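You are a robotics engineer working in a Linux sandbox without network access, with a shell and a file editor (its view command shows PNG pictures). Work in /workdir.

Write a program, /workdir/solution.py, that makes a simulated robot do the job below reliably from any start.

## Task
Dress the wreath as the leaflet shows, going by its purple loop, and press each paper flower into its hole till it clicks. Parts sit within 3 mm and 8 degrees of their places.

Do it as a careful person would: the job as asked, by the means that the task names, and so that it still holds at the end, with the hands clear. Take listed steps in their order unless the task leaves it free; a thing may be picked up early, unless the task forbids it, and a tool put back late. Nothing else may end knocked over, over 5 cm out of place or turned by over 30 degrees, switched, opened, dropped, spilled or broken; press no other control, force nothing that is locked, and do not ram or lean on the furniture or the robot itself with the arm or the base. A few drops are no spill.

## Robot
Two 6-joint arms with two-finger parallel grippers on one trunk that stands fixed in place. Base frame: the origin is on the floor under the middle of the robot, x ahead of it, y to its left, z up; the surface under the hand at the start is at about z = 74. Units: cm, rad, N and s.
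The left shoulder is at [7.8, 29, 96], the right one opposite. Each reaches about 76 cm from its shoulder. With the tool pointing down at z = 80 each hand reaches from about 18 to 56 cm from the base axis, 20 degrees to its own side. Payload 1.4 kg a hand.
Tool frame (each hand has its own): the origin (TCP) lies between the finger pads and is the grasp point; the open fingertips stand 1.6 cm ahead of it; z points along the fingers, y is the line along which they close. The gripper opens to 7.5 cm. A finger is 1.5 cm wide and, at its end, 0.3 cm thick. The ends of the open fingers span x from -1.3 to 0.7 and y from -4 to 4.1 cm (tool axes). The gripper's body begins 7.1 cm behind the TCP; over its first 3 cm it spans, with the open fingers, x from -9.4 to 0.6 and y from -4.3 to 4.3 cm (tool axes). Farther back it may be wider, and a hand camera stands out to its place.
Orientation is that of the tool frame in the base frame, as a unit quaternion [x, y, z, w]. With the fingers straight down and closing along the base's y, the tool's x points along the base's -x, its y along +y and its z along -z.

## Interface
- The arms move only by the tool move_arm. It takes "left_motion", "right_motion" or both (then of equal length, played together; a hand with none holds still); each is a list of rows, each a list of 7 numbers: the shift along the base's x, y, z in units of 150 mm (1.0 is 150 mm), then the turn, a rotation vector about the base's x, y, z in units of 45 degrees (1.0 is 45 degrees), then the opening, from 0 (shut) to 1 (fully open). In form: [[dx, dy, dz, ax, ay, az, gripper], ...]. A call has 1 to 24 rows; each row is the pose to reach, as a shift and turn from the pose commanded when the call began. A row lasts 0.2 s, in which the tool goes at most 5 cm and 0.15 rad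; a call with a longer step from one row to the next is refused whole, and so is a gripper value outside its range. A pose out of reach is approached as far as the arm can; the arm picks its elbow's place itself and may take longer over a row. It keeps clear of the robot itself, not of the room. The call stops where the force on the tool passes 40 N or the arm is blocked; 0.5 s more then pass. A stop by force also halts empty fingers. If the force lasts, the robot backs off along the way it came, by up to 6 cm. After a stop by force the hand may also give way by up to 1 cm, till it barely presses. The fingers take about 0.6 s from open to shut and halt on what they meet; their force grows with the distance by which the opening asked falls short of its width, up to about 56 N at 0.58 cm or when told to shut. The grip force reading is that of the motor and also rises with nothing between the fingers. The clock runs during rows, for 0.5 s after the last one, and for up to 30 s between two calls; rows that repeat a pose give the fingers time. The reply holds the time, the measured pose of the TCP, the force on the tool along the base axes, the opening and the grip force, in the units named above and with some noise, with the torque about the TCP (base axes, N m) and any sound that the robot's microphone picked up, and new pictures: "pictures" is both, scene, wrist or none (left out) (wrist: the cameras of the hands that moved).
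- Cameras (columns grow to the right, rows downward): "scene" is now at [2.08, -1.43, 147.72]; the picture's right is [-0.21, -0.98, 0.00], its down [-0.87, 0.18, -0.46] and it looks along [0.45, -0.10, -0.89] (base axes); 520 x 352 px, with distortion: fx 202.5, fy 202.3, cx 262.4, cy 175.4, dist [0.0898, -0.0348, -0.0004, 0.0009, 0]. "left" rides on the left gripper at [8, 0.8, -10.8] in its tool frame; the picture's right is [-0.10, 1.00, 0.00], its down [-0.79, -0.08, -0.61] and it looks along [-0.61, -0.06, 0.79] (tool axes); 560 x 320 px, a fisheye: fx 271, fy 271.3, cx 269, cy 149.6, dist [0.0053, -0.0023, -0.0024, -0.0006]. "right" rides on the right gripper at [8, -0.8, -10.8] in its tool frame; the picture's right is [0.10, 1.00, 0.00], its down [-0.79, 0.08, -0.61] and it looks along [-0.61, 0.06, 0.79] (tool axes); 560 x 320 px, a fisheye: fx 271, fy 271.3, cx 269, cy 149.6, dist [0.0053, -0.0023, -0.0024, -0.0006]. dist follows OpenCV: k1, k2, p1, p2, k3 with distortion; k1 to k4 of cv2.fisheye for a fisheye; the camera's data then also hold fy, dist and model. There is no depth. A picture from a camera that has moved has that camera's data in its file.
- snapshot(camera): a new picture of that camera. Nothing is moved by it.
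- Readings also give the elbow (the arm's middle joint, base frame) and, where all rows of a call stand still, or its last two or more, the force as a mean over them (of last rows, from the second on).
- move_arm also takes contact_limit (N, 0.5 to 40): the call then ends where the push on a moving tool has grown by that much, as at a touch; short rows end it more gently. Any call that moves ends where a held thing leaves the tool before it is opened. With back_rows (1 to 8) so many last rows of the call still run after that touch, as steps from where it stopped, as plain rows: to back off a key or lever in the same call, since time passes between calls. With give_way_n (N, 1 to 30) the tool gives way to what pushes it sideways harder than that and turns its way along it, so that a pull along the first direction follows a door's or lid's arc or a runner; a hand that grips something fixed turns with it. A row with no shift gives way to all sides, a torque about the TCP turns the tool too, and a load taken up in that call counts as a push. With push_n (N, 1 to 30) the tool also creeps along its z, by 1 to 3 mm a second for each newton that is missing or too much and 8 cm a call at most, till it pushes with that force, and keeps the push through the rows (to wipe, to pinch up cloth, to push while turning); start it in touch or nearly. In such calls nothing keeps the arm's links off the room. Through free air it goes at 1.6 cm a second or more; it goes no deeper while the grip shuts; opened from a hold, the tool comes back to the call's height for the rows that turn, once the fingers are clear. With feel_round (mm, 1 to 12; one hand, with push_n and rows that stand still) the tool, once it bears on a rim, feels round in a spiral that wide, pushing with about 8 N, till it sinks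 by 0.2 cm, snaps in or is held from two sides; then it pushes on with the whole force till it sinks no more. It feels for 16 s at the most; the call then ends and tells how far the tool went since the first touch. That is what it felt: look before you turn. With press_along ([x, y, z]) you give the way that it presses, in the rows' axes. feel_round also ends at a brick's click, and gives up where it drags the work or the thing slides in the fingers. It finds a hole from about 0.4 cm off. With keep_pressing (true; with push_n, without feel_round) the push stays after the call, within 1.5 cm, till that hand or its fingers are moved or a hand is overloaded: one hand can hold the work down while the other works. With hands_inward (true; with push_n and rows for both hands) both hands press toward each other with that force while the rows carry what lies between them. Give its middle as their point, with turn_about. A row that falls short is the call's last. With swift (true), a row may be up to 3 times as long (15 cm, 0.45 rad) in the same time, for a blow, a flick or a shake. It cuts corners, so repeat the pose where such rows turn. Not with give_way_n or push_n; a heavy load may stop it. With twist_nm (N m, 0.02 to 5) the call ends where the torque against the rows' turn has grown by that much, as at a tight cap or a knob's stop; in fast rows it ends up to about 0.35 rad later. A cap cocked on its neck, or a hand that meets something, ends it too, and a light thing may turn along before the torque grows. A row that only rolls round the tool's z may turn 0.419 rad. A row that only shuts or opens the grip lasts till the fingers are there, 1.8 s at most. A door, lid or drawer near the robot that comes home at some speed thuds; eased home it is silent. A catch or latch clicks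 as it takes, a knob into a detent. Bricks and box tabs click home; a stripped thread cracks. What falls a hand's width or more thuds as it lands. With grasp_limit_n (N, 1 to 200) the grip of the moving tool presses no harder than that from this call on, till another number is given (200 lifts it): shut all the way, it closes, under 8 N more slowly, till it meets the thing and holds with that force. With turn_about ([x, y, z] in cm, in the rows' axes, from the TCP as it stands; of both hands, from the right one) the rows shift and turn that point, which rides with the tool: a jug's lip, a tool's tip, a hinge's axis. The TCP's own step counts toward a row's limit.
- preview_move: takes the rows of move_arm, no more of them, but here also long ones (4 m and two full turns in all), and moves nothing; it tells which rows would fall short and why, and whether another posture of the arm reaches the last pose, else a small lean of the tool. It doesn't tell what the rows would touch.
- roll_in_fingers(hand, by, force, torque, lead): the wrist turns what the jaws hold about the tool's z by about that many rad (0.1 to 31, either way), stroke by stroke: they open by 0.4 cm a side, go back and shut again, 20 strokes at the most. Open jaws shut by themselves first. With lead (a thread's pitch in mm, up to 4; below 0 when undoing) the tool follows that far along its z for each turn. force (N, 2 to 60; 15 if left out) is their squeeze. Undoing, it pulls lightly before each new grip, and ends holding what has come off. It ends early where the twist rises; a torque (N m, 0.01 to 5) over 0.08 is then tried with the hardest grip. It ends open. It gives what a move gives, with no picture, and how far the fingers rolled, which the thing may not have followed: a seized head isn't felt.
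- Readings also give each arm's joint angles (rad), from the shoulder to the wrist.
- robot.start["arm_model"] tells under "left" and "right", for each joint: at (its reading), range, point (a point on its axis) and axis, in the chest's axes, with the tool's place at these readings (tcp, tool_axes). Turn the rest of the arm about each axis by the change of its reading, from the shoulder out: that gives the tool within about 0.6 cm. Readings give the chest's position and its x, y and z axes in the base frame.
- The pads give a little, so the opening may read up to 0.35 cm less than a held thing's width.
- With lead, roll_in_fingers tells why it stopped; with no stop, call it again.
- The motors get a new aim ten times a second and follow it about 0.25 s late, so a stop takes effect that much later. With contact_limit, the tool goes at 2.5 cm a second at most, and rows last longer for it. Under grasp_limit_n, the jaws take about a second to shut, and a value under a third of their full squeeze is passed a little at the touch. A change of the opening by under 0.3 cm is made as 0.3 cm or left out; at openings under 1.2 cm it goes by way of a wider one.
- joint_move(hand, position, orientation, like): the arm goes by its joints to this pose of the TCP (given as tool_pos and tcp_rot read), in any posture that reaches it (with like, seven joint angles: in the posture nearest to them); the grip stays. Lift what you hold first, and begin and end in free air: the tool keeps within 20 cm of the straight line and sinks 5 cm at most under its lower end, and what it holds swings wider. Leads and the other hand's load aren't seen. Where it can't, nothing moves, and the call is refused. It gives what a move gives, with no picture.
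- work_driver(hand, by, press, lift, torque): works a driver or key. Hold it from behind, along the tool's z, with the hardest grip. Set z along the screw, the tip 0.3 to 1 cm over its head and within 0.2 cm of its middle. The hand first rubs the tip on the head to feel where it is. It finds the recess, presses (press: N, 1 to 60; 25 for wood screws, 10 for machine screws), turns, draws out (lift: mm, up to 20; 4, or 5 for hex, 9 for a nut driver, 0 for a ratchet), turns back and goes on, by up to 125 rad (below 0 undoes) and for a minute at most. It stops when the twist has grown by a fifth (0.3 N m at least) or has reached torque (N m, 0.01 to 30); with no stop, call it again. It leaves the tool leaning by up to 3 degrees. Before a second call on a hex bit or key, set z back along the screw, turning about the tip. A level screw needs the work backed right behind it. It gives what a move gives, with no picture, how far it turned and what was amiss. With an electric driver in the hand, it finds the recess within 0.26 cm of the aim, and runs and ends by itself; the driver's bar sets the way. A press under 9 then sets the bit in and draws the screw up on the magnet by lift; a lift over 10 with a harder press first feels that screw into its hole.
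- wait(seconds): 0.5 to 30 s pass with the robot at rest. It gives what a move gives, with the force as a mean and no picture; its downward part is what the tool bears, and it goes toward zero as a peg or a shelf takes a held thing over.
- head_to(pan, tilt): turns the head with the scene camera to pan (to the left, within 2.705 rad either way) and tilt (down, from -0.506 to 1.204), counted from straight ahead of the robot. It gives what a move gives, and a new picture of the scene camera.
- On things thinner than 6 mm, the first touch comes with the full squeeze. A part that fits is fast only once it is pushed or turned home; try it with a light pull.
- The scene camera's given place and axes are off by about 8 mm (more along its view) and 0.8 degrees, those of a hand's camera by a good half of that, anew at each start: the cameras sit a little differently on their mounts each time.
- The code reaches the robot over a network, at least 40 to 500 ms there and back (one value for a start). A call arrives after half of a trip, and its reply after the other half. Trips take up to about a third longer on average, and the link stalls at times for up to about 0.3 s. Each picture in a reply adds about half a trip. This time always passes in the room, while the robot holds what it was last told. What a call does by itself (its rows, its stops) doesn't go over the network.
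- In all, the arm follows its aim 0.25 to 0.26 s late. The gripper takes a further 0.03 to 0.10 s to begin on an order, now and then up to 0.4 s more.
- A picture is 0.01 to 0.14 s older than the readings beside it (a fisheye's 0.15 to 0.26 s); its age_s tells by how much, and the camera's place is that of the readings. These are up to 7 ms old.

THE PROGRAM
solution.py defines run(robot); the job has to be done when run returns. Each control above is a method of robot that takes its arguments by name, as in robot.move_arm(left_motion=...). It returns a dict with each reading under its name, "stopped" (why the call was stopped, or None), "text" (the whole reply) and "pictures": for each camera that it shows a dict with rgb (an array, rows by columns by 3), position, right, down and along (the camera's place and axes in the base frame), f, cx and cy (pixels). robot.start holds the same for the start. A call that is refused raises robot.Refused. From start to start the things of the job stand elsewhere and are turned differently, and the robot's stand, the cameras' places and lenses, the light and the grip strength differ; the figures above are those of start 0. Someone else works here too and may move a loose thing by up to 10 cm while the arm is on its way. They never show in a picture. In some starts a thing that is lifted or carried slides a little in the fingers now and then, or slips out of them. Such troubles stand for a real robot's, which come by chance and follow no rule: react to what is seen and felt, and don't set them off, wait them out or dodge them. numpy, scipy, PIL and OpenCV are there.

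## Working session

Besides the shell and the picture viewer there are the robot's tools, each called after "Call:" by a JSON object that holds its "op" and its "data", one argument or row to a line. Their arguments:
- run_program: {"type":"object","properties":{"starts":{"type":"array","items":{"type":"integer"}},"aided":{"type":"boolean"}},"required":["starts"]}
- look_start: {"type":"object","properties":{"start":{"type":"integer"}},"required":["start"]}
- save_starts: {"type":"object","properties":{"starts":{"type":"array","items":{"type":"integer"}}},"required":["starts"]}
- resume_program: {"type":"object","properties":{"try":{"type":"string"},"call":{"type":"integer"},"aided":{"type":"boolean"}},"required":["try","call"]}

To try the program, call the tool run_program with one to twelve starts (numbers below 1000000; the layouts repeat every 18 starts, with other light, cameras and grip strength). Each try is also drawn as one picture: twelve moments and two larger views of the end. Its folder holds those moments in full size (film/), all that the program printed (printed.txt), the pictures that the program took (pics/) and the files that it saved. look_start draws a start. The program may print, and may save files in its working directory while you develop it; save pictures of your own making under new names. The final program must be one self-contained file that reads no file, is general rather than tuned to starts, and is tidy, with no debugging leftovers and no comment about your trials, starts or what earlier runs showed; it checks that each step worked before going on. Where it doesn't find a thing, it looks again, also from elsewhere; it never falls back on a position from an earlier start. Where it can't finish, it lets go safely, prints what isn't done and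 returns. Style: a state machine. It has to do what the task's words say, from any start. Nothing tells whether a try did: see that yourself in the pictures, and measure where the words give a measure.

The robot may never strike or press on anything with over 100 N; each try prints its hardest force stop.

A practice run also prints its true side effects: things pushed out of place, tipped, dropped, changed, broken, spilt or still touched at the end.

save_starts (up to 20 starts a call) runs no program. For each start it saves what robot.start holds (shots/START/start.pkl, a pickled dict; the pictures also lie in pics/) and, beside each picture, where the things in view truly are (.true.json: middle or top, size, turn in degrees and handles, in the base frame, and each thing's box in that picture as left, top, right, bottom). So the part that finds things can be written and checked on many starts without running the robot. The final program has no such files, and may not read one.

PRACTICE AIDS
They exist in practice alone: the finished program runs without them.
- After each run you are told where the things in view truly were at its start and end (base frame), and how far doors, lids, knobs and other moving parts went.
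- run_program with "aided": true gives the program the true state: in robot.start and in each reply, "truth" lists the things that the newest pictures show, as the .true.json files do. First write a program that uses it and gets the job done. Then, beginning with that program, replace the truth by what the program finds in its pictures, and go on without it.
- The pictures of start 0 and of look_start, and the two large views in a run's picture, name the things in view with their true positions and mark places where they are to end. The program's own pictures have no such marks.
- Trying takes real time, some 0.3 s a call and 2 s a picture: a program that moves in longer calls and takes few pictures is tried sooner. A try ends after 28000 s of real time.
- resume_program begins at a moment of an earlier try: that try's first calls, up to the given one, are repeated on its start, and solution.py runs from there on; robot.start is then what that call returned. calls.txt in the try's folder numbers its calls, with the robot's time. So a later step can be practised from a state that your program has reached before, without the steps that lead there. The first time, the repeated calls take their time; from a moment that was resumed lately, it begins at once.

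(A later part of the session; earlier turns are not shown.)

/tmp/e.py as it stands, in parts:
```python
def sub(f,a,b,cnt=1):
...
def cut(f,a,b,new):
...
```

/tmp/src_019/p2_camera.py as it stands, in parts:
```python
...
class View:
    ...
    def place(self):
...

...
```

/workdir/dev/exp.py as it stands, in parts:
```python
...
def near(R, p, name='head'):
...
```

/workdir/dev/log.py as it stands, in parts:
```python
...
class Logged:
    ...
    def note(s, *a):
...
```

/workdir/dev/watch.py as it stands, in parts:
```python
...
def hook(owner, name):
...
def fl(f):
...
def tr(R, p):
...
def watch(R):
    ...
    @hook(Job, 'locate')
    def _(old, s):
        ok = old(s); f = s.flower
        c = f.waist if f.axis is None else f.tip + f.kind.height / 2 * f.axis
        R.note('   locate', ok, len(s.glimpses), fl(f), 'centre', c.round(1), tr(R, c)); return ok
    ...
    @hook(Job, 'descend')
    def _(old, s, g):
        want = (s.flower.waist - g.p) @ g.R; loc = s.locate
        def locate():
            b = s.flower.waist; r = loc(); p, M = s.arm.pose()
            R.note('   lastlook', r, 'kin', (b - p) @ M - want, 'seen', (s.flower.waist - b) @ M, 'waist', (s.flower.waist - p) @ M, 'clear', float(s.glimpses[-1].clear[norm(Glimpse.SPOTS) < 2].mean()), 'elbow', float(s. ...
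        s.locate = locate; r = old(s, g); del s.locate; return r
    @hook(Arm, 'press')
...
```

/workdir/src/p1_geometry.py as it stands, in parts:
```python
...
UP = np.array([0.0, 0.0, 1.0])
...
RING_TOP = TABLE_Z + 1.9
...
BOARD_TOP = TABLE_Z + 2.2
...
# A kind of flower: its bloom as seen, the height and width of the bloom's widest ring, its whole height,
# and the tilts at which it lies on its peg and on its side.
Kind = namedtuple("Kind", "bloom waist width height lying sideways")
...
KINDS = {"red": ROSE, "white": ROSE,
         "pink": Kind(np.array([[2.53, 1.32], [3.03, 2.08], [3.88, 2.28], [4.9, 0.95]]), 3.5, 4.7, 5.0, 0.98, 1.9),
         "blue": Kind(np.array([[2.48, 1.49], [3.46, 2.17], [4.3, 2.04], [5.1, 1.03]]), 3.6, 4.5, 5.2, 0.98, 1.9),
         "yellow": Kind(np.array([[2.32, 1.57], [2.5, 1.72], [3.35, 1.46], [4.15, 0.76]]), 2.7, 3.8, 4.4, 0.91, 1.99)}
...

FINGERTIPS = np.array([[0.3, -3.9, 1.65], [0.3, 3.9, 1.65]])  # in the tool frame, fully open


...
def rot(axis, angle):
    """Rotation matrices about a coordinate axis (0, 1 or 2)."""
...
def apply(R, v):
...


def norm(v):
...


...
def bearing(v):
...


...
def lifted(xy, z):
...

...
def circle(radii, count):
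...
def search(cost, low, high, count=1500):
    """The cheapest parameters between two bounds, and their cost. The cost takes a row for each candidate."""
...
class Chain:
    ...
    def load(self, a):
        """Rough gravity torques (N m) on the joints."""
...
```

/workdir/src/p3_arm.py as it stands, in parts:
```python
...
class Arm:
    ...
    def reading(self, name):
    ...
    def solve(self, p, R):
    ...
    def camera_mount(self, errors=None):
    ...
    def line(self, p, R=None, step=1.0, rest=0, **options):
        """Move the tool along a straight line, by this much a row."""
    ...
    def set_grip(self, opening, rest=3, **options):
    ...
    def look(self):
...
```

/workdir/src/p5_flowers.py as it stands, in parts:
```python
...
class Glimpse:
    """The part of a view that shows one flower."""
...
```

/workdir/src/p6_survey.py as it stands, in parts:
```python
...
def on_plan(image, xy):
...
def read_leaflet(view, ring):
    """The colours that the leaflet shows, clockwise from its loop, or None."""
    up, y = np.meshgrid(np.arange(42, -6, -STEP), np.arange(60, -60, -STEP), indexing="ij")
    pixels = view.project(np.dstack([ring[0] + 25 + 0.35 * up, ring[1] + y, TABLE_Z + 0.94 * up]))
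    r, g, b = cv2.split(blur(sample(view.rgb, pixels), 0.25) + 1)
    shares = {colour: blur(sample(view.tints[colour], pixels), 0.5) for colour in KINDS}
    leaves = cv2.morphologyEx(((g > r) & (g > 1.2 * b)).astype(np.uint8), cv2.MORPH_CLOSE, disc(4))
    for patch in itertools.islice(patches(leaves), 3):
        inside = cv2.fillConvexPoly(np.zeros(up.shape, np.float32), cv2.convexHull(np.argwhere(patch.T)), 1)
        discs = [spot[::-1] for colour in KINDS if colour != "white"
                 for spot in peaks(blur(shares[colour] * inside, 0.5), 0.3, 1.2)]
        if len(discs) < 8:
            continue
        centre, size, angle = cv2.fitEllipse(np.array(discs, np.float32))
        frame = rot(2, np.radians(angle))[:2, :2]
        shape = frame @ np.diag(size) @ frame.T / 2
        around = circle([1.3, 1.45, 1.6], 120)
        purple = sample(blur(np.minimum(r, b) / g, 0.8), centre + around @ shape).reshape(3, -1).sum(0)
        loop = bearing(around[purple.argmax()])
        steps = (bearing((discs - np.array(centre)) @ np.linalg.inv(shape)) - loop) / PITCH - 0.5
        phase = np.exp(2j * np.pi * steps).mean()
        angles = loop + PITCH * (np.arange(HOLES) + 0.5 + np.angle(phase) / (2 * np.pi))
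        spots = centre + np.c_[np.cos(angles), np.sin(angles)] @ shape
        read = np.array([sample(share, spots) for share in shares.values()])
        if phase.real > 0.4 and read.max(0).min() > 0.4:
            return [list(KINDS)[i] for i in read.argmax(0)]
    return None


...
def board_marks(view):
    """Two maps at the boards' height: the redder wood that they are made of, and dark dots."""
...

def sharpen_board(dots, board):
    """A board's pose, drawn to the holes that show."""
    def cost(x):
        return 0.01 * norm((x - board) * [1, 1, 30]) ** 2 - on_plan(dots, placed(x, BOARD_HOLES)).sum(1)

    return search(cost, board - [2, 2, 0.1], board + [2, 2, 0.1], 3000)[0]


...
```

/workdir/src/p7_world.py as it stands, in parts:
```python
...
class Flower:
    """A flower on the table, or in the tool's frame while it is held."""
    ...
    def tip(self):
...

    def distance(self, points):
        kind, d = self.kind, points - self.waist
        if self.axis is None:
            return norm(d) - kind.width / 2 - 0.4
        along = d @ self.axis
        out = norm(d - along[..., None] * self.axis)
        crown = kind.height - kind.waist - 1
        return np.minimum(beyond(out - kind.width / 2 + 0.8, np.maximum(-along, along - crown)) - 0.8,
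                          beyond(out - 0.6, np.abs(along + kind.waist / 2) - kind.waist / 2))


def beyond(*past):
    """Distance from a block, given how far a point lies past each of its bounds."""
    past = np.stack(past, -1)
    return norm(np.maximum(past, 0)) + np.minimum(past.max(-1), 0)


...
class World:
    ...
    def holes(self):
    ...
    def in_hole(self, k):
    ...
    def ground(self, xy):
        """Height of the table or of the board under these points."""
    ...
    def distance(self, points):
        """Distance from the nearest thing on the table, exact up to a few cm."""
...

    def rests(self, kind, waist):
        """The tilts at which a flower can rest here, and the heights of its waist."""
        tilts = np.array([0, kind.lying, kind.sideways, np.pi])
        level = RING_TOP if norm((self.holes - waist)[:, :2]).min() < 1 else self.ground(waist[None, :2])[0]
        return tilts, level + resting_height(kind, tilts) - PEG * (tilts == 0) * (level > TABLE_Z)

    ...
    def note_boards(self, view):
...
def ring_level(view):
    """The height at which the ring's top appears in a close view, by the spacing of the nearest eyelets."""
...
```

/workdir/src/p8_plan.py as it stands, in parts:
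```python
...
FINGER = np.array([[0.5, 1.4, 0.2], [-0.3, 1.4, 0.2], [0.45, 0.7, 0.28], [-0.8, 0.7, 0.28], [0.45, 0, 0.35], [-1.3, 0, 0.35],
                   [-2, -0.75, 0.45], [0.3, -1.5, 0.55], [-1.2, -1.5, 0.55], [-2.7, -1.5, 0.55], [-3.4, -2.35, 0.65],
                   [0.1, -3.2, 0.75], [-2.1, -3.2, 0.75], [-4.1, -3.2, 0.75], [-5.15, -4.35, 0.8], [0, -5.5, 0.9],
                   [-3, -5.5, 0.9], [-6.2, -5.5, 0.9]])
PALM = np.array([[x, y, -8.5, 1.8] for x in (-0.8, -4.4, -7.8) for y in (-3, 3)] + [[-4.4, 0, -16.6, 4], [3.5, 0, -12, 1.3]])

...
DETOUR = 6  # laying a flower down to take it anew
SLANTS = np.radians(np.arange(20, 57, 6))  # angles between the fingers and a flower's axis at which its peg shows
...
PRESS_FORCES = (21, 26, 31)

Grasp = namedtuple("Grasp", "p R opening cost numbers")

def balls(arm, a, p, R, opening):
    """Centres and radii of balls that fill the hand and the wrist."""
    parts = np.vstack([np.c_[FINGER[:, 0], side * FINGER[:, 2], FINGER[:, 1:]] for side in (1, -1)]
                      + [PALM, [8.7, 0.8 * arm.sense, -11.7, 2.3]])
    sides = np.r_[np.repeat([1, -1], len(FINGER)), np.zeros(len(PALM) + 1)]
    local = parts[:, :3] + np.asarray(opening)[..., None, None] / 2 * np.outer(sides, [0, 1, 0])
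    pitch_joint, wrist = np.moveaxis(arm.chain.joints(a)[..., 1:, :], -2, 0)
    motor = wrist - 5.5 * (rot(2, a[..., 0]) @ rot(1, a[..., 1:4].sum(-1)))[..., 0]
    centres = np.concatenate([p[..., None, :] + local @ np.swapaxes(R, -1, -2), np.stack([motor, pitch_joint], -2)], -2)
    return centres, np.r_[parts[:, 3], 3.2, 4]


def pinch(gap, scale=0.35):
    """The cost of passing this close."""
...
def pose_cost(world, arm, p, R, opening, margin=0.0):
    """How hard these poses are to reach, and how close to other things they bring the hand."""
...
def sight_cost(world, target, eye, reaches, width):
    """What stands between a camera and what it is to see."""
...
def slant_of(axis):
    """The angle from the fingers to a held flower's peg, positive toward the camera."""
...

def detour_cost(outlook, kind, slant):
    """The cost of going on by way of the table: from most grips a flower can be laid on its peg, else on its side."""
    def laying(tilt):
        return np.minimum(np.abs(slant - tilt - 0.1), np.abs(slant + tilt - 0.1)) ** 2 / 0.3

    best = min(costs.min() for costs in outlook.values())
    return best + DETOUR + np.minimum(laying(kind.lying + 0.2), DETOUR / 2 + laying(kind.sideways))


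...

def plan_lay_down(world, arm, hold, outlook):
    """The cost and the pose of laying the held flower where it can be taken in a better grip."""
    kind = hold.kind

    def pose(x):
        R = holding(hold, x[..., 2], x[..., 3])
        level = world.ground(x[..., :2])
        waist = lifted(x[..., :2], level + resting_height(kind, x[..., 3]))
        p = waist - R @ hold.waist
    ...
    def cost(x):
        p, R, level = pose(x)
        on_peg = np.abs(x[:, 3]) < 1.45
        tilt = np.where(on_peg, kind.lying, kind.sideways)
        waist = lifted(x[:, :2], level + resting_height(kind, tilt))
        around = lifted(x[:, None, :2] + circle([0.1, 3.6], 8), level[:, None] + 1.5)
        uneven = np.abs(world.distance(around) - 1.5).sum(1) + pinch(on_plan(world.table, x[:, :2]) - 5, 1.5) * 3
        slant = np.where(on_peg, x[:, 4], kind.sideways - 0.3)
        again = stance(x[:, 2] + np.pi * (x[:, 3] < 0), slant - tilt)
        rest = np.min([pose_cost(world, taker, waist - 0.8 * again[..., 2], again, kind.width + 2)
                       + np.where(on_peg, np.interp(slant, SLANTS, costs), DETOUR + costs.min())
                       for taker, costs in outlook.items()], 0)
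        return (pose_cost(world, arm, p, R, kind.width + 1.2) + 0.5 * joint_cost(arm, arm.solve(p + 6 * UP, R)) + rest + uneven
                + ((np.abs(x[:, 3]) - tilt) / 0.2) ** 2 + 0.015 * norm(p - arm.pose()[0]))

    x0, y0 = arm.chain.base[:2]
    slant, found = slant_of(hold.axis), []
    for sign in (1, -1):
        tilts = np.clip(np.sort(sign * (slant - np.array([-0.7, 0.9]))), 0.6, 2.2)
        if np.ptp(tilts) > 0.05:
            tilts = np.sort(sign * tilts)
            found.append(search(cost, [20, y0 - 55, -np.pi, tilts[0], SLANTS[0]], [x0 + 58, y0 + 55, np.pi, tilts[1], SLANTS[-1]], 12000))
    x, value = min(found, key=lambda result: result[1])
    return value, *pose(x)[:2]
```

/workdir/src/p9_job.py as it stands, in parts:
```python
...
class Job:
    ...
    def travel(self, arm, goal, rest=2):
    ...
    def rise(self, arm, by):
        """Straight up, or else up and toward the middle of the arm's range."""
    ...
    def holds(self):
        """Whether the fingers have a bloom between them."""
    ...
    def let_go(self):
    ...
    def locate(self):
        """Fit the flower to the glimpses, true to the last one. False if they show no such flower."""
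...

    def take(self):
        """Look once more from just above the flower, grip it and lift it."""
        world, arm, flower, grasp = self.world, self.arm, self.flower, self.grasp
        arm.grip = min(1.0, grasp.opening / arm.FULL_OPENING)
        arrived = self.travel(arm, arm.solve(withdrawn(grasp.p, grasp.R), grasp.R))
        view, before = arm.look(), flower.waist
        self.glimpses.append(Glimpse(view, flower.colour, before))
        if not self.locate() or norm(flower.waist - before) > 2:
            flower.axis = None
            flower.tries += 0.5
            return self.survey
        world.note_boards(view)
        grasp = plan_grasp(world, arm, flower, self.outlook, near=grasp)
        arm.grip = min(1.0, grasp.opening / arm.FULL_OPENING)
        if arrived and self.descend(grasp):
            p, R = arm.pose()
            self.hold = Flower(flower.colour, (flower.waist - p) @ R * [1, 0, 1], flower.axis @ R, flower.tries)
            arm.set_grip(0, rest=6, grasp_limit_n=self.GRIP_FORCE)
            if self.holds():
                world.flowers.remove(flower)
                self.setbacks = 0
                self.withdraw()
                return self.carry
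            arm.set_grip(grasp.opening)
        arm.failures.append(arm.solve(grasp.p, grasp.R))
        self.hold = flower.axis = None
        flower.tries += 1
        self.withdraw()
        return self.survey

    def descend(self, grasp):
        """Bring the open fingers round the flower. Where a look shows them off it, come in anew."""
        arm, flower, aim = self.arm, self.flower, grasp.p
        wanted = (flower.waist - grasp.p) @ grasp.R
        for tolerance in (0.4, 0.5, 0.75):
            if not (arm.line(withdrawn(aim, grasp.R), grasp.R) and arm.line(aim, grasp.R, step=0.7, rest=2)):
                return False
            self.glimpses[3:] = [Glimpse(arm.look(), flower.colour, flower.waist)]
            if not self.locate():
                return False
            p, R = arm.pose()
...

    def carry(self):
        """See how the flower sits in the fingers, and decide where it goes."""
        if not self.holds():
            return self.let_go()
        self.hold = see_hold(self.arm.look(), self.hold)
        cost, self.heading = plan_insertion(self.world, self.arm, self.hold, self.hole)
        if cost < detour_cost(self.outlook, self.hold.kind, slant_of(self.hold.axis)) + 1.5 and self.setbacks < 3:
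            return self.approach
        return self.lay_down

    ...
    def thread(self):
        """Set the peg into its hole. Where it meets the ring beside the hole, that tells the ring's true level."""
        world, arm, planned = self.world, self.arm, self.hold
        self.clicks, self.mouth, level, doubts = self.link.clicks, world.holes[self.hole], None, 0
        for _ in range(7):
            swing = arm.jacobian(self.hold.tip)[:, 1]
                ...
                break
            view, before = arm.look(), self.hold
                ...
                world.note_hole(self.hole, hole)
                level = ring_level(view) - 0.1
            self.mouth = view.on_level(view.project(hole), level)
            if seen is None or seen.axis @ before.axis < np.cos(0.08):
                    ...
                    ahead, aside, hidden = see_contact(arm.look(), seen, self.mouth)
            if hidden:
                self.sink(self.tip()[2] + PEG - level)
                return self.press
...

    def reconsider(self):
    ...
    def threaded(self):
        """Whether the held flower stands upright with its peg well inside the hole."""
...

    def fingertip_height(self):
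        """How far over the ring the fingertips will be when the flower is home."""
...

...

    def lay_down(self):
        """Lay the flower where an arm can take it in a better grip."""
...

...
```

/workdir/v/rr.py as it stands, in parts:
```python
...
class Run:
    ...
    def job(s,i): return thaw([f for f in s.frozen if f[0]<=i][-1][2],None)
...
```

View /workdir/v/a.png

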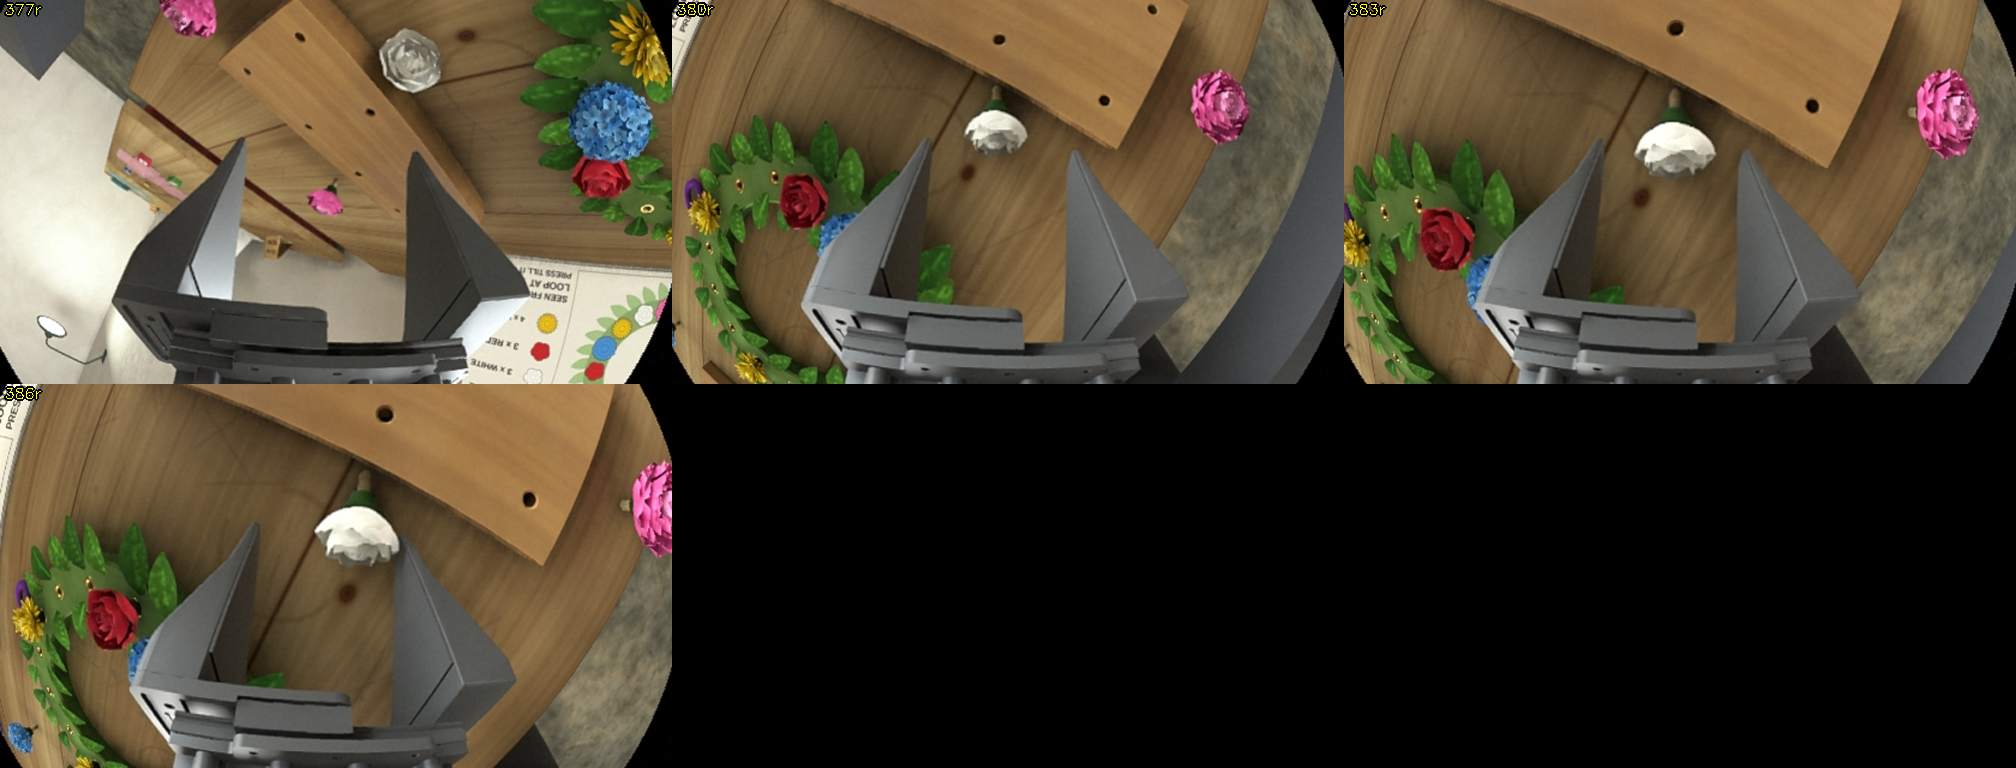

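```bash
cd /workdir; cp -r src /tmp/src_022; cat > /tmp/ed1.py <<'E'
exec(open('/tmp/e.py').read())
G,W,P,J='/workdir/src/p1_geometry.py','/workdir/src/p7_world.py','/workdir/src/p8_plan.py','/workdir/src/p9_job.py'
sub(G,"# and the tilts at which it lies on its peg and on its side.","# and the tilts at which it comes to rest when it falls onto its peg and when it falls away from it.")
sub(G,"3.5, 4.7, 5.0, 0.98, 1.9)","3.5, 4.7, 5.0, 0.98, np.pi)")
sub(G,"3.6, 4.5, 5.2, 0.98, 1.9)","3.6, 4.5, 5.2, 0.98, np.pi)")
cut(W,"    def distance(self, points):\n        kind, d","def beyond",'''    def distance(self, points):
        """Hands come from above, so the room under the bloom counts as taken."""
        kind, d = self.kind, points - self.waist
        if self.axis is None:
            return norm(lifted(d[..., :2], np.maximum(d[..., 2], 0))) - kind.width / 2 - 0.5
        d = np.stack([d, lifted(d[..., :2], np.maximum(d[..., 2], 0))])
        along = d @ self.axis
        out = norm(d - along[..., None] * self.axis)
        crown = kind.height - kind.waist - 0.7
        return np.minimum(beyond(out - kind.width / 2 + 0.5, np.maximum(-along, along - crown)).min(0) - 0.5,
                          beyond(out[0] - 0.6, np.abs(along[0] + kind.waist / 2) - kind.waist / 2))


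''')
sub(W,'''    def rests(self, kind, waist):
        """The tilts at which a flower can rest here, and the heights of its waist."""
        tilts = np.array([0, kind.lying, kind.sideways, np.pi])
        level = RING_TOP if norm((self.holes - waist)[:, :2]).min() < 1 else self.ground(waist[None, :2])[0]
''','''    def level(self, point):
        """Height of what a flower at this point rests on."""
        return RING_TOP if norm((self.holes - point)[:, :2]).min() < 1 else self.ground(point[None, :2])[0]

    def planted(self, flower):
        """Whether a flower stands with its peg in a hole."""
        return flower.axis[2] > 0.95 and flower.tip[2] < self.level(flower.waist) - 0.6

    def rests(self, kind, waist):
        """The tilts at which a flower can rest here, and the heights of its waist."""
        tilts, level = np.array([0, kind.lying, kind.sideways, np.pi]), self.level(waist)
''')
sub(P,"PALM = np.array([[x, y, -8.5, 1.8] for x in (-0.8, -4.4, -7.8) for y in (-3, 3)] + [[-4.4, 0, -16.6, 4], [3.5, 0, -12, 1.3]])",
"""PALM = np.array([[x, y, -6.5, 1.4] for x in (-0.4, -4.4, -8.3) for y in (-3.8, 0, 3.8)]
                + [[-4.4, 0, -11, 4.5], [-4.4, 0, -16.6, 4], [3.5, 0, -12, 1.3], [8.7, -1, -11.7, 1.7], [8.7, 1, -11.7, 1.7]])""")
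sub(P,'''    parts = np.vstack([np.c_[FINGER[:, 0], side * FINGER[:, 2], FINGER[:, 1:]] for side in (1, -1)]
                      + [PALM, [8.7, 0.8 * arm.sense, -11.7, 2.3]])
    sides = np.r_[np.repeat([1, -1], len(FINGER)), np.zeros(len(PALM) + 1)]
''','''    parts = np.vstack([np.c_[FINGER[:, 0], side * FINGER[:, 2], FINGER[:, 1:]] for side in (1, -1)] + [PALM])
    sides = np.r_[np.repeat([1, -1], len(FINGER)), np.zeros(len(PALM))]
''')
sub(P,'Grasp = namedtuple("Grasp", "p R opening cost numbers")','Grasp = namedtuple("Grasp", "p R way opening cost numbers")  # the way leads from the grasp up to where the hand waits')
cut(P,"def detour_cost(","def plan_lay_down",'''def rolling_cost(kind):
    """What it adds that a flower comes to rest off its peg."""
    return DETOUR * (kind.sideways / 2.2) ** 2


def detour_cost(outlook, kind, slant):
    """The cost of going on by way of the table: from most grips a flower can be laid on its peg, else on its side."""
    def laying(tilt):
        return np.minimum(np.abs(slant - tilt - 0.1), np.abs(slant + tilt - 0.1)) ** 2 / 0.3

    best = min(costs.min() for costs in outlook.values())
    return best + DETOUR + np.minimum(laying(kind.lying + 0.2), rolling_cost(kind) + laying(kind.sideways))


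def plan_grasp(world, arm, flower, outlook, near=None):
    """The best grasp, with what follows it.

    Its numbers are heading, lean, side tilt, opening, offset, depth and the angle of the way to the fingers."""
    planted = world.planted(flower)
    balanced = flower.axis[2] > 0.95 and not planted  # on its peg's tip, so that a touch fells it

    def pose(x):
        R = rot(2, x[..., 0]) @ rot(0, x[..., 2]) @ rot(1, np.pi - x[..., 1])
        way = -(R @ rot(1, x[..., 6]))[..., 2]
        return flower.waist - apply(R[..., 1:], x[..., 4:6]) + 0.15 * R[..., 0], R, 5.8 * way / np.maximum(way[..., 2:], 0.6)

    def cost(x):
        p, R, way = pose(x)
        axis, eye = flower.axis @ R, p + R @ arm.camera_mount()[0]
        slant, skew, side, opening, offset = slant_of(axis), axis[:, 1], x[:, 2], x[:, 3], x[:, 4]
        total = (np.minimum(np.interp(slant, SLANTS, outlook[arm], 99, 99) + 99 * (np.abs(skew) > 0.4), detour_cost(outlook, flower.kind, slant))
                 + (60 if planted else 6) * skew ** 2 + 20 * skew ** 4 + 2 * side ** 2 + (30 if balanced else 2) * offset ** 2
                 + 3 * (x[:, 5] - 0.45) ** 2 + 2 * (x[:, 6] - x[:, 1] / 2) ** 2 + 2 * np.maximum(5.5 - way[:, 2], 0)
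                 + (30 if balanced else 4) * pinch((opening - flower.kind.width) / 2, 0.3))
        worst = pose_cost(world, arm, p, R, opening)
        fair = total + worst < np.percentile(total + worst, 30) + 1
        for share in (0.3, 0.6, 1):
            worst[fair] = np.maximum(worst[fair], pose_cost(world, arm, (p + share * way)[fair], R[fair], opening[fair]))
        hidden = sum(sight_cost(world, flower.waist, eye + share * way, [5.2, 7, 9], 1.0) for share in (0, 1))
        return total + worst + 2 * hidden + 99 * ~fair

    radial = bearing(flower.waist - arm.chain.base)
    low = np.array([radial - 2.5, -0.8, -0.7, flower.kind.width + 0.5, -0.6, 0.2, -0.6])
    high = np.array([radial + 2.5, 1.05, 0.7, arm.FULL_OPENING, 0.6, 1.3, 0.6])
    if near:
        reach = np.array([0.25, 0.15, 0.15, 2, 1, 1, 0.3])
        low, high = np.maximum(low, near.numbers - reach), np.minimum(high, near.numbers + reach)
    x, value = search(cost, low, high, 600 if near else 12000)
    return Grasp(*pose(x), x[3], value, x)


''')
sub(P,"on_peg = np.abs(x[:, 3]) < 1.45","on_peg = np.abs(x[:, 3]) < 1.53")
sub(P,"slant = np.where(on_peg, x[:, 4], kind.sideways - 0.3)","slant = np.where(on_peg, x[:, 4], tilt - 0.5)")
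sub(P,"np.where(on_peg, np.interp(slant, SLANTS, costs), DETOUR + costs.min())","np.where(on_peg, np.interp(slant, SLANTS, costs), rolling_cost(kind) + costs.min())")
sub(P,"+ ((np.abs(x[:, 3]) - tilt) / 0.2) ** 2 + 0.015","+ ((np.abs(x[:, 3]) - tilt) / 0.25) ** 2 + 0.015")
sub(P,"tilts = np.clip(np.sort(sign * (slant - np.array([-0.7, 0.9]))), 0.6, 2.2)","tilts = np.clip(np.sort(sign * (slant - np.array([-0.85, 1.1]))), 0.6, kind.sideways + 0.3)")
cut(J,"    def take(self):","    def carry(self):",'''    def take(self):
        """Look once more from just above the flower, grip it and lift it."""
        world, arm, flower, grasp = self.world, self.arm, self.flower, self.grasp
        arm.grip = min(1.0, grasp.opening / arm.FULL_OPENING)
        arrived = self.travel(arm, arm.solve(grasp.p + grasp.way, grasp.R))
        view, before = arm.look(), flower.waist
        self.glimpses.append(Glimpse(view, flower.colour, before))
        if arrived and self.locate() and norm(flower.waist - before) < 2:
            world.note_boards(view)
            self.grasp = grasp = plan_grasp(world, arm, flower, self.outlook, near=grasp)
            arm.grip = min(1.0, grasp.opening / arm.FULL_OPENING)
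            if self.descend() and self.grip():
                world.flowers.remove(flower)
                self.setbacks = 0
                self.withdraw()
                return self.carry
        arm.failures.append(arm.solve(grasp.p, grasp.R))
        self.hold = flower.axis = None
        flower.tries += 1
        self.withdraw()
        return self.survey

    def descend(self):
        """Bring the open fingers round the flower. Where a look shows them off it, come in anew."""
        arm, flower, grasp = self.arm, self.flower, self.grasp
        aim, wanted = grasp.p, (flower.waist - grasp.p) @ grasp.R
        weights = [1, 2, 1] if flower.axis[2] > 0.95 else 1
        for tolerance in (0.4, 0.5, 0.75):
            if not (arm.line(aim + grasp.way, grasp.R) and arm.line(aim, grasp.R, step=0.7, rest=2)):
                return False
            p, R = arm.pose()
            self.glimpses[3:] = [Glimpse(arm.look(), flower.colour, flower.waist)]
            if p[2] > aim[2] + 0.9 or not self.locate():
                return False
            miss = flower.waist - R @ wanted - p
            if norm(miss @ R * weights) < tolerance:
                return True
            aim = aim + 0.9 * miss
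            if norm(aim - grasp.p) > 2:
                return False
        return False

    def grip(self):
        """Shut the fingers, gently at first. Draw a flower out of its hole, and see that its board stays behind."""
        arm, flower = self.arm, self.flower
        p, R = arm.pose()
        self.hold = Flower(flower.colour, (flower.waist - p) @ R * [1, 0, 1], flower.axis @ R, flower.tries)
        arm.set_grip(0, rest=0, grasp_limit_n=4)
        arm.set_grip(0, rest=2, grasp_limit_n=self.GRIP_FORCE)
        gripped = self.holds()
        if gripped and self.world.planted(flower):
            p, R = arm.pose()
            arm.line(p + 3 * UP, step=0.4, rest=2)
            if self.world.level(flower.waist) == BOARD_TOP and not shows_hole(arm.look(), flower.waist):
                arm.line(p + 0.3 * UP, R, step=0.4, rest=2)
                gripped = False
        if not gripped:
            arm.set_grip(self.grasp.opening)
        return gripped

    def withdraw(self):
        """Leave a flower's place the way the hand came, if it is down there."""
        p, way = self.arm.pose()[0], self.grasp.way
        share = 1 - (p - self.grasp.p)[2] / way[2]
        if share > 0.3 and not self.arm.line(p + share * way + UP, step=1.5, rest=2):
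            self.rise(self.arm, 7)

''')
sub(J,'''        self.clicks, self.mouth, level, doubts = self.link.clicks, world.holes[self.hole], None, 0
''','''        self.clicks, self.mouth, doubts = self.link.clicks, world.holes[self.hole], 0
        level = first_level = None
''')
sub(J,"                level = ring_level(view) - 0.1\n","                level = first_level = ring_level(view) - 0.1\n")
sub(J,"            if hidden:\n","            if hidden or (self.tip()[2] < first_level - 0.62 and -1.2 < ahead < 0 and abs(aside) < 0.4):\n")
cut(J,"    def fingertip_height(self):","    def lay_down(self):",'''    def clicked(self):
        return self.link.clicks > self.clicks

    def press_with(self, point, forces):
        """Press with a point of the tool, harder each time, till the flower clicks."""
        for force in forces:
            if not self.clicked():
                self.arm.press(point, [0.6 * force, 0.85 * force] + [force] * 4 + [0.5 * force, 6])
        self.arm.press(point, [0], rest=1)
        if self.clicked():
            self.world.seated.add(self.hole)
        return self.clicked()

    def press(self):
        """Press the flower home in the grip."""
        if not self.clicked() and not self.threaded():
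            return self.reconsider()
        if self.press_with(self.hold.tip, PRESS_FORCES[:2]):
            return self.let_go()
        return self.push_home if self.threaded() else self.reconsider()

    def push_home(self):
        """Let the threaded flower stand by itself, and press on its top with the fingertips."""
        world, arm, hold = self.world, self.arm, self.hold
        top, (p, R) = self.tip() + hold.kind.height * UP, arm.pose()
        self.hold = None
        arm.set_grip(arm.opening + 1.1, rest=3)
        if arm.line(lifted(p[:2], top[2] + 3.5), R, rest=1):
            arm.set_grip(0.8)
            above = top + 1.5 * UP - R @ PRESSING_POINT
            if arm.line(above, R, step=0.4, rest=1) and arm.line(above - 2 * UP, R, step=0.3, rest=1):
                self.press_with(PRESSING_POINT, PRESS_FORCES)
        if self.hole not in world.seated:
            self.flower = world.in_hole(self.hole)
            self.flower.tries = hold.tries + 1
            world.flowers.append(self.flower)
        self.rise(arm, 6)
        return self.survey

''')
sub(G,"FINGERTIPS = np.array([[0.3, -3.9, 1.65], [0.3, 3.9, 1.65]])  # in the tool frame, fully open\n","""# In the tool frame: the tips of the fully open fingers, and where the shut ones press.
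FINGERTIPS = np.array([[0.3, -3.9, 1.65], [0.3, 3.9, 1.65]])
PRESSING_POINT = np.array([0.6, 0, 1.6])
""")
sub('/workdir/src/p6_survey.py','def sharpen_board(','''def shows_hole(view, place):
    """Whether a board has an empty hole at this place."""
    return on_plan(board_marks(view)[1], place[:2] + circle([0, 0.3, 0.6], 8)).max() > 0.2


def sharpen_board(''')
w='/workdir/dev/watch.py'
sub(w,"    def _(old, s, g):\n        want = (s.flower.waist - g.p) @ g.R;","    def _(old, s):\n        g = s.grasp; want = (s.flower.waist - g.p) @ g.R;")
sub(w,"r = old(s, g); del s.locate; return r","""r = old(s); del s.locate
        if not r: R.note('   descend failed', s.arm.pose()[0] - g.p, s.arm.reading('wrist_force'))
        return r
    @hook(G, 'shows_hole')
    def _(old, v, place):
        r = old(v, place); R.note('   shows_hole', r, float(on_plan(board_marks(v)[1], place[:2] + circle([0, 0.3, 0.6], 8)).max()), tr(R, place)); return r""")
E
python3 /tmp/ed1.py; grep -n withdrawn src/*.py; cat > v/h6.py <<'E'
exec(open('/workdir/v/rr.py').read())
import glob
for d in sorted(glob.glob('/workdir/runs/022_*')):
    fr=pickle.load(open(d+'/frozen.pkl','rb')); N=open(d+'/notes.txt').read().split('\n'); r=None
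    for q,(i,st,data) in enumerate(fr):
        if st=='carry' and fr[q-1][1]=='take':
            l=[x for x in N if x.startswith(f'{i}: CARRY')][0]
            if ' t0 ' not in l: continue
            z=float(re.search(r'([\d.]+) *\] t0',l)[1])
            if z<77.0 or (z<78.05 and 'yellow' not in l): continue
            r=r or Run(d.split('/')[-1]); j=r.job(i); f=j.flower; v=r.view(i+1); dots=board_marks(v)[1]
            print(d[-2:],i,fl(f),j.world.planted(f),j.world.level(f.waist),[on_plan(dots,f.waist[:2]+circle(np.linspace(0,x,4),12)).max().round(2) for x in (.3,.6,.9)])
E
sed -i 's/^Grasp = namedtuple("Grasp", "p R way opening cost numbers").*/&/' src/p8_plan.py
cat > /tmp/fix.py <<'E'
Grasp0=Grasp
class Grasp(Grasp0):
    def __new__(c,*a): return Grasp0(*(a if len(a)==6 else (*a[:2],np.array([0,0,6.]),*a[2:])))
E
sed -i "2a exec(open('/tmp/fix.py').read())" v/rr.py; python3 v/h6.py 2>&1 | sed 's/np.float32//g'
```

```text
36 420 yellow [19.9  8.8 77.2] t0 az0 tries 0.25 False 74.0 [(0.01), (0.03), (0.04)]
36 561 red [33.2 19.1 78.4] t0 az-180 tries 0.25 True 76.2 [(0.57), (0.57), (0.53)]
36 675 pink [34.8 -1.1 78.1] t0 az0 tries 1.5 False 74.0 [(0.0), (0.0), (0.0)]
37 569 white [ 33.5 -31.1  78.5] t0 az-180 tries 0.25 True 76.2 [(0.57), (0.56), (0.57)]
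38 569 pink [31.  21.8 78.4] t0 az180 tries 0.25 True 76.2 [(0.58), (0.54), (0.58)]
38 660 white [38.3 22.2 78.4] t0 az-180 tries 0.5 True 76.2 [(0.6), (0.58), (0.6)]
40 116 red [43.1 24.5 78.3] t0 az-180 tries 0.25 True 76.2 [(0.64), (0.61), (0.64)]
40 156 blue [57.8 24.8 78.1] t0 az-180 tries 0.25 True 76.2 [(0.59), (0.56), (0.59)]
43 202 yellow [43.5 21.6 77. ] t0 az-180 tries 0.5 False 74.0 [(0.0), (0.0), (0.0)]
44 222 yellow [58.1 26.4 77.4] t0 az-180 tries 0.25 True 76.2 [(0.6), (0.57), (0.52)]
44 777 white [43.2 26.9 78.4] t0 az0 tries 0.25 True 76.2 [(0.61), (0.61), (0.59)]
45 161 yellow [49.1 20.4 77.3] t0 az0 tries 0.25 True 76.2 [(0.0), (0.0), (0.0)]
49 241 yellow [37.3 35.5 77.5] t0 az-180 tries 0.25 True 76.2 [(0.53), (0.53), (0.5)]
49 401 blue [ 47.7 -25.7  78.2] t0 az180 tries 0.25 True 76.2 [(0.56), (0.54), (0.54)]
49 886 blue [44.7 34.5 78.3] t0 az-180 tries 0.25 True 76.2 [(0.59), (0.59), (0.54)]
53 202 yellow [24.1 11.7 77.1] t0 az-180 tries 0.25 False 74.0 [(0.0), (0.0), (0.01)]
```

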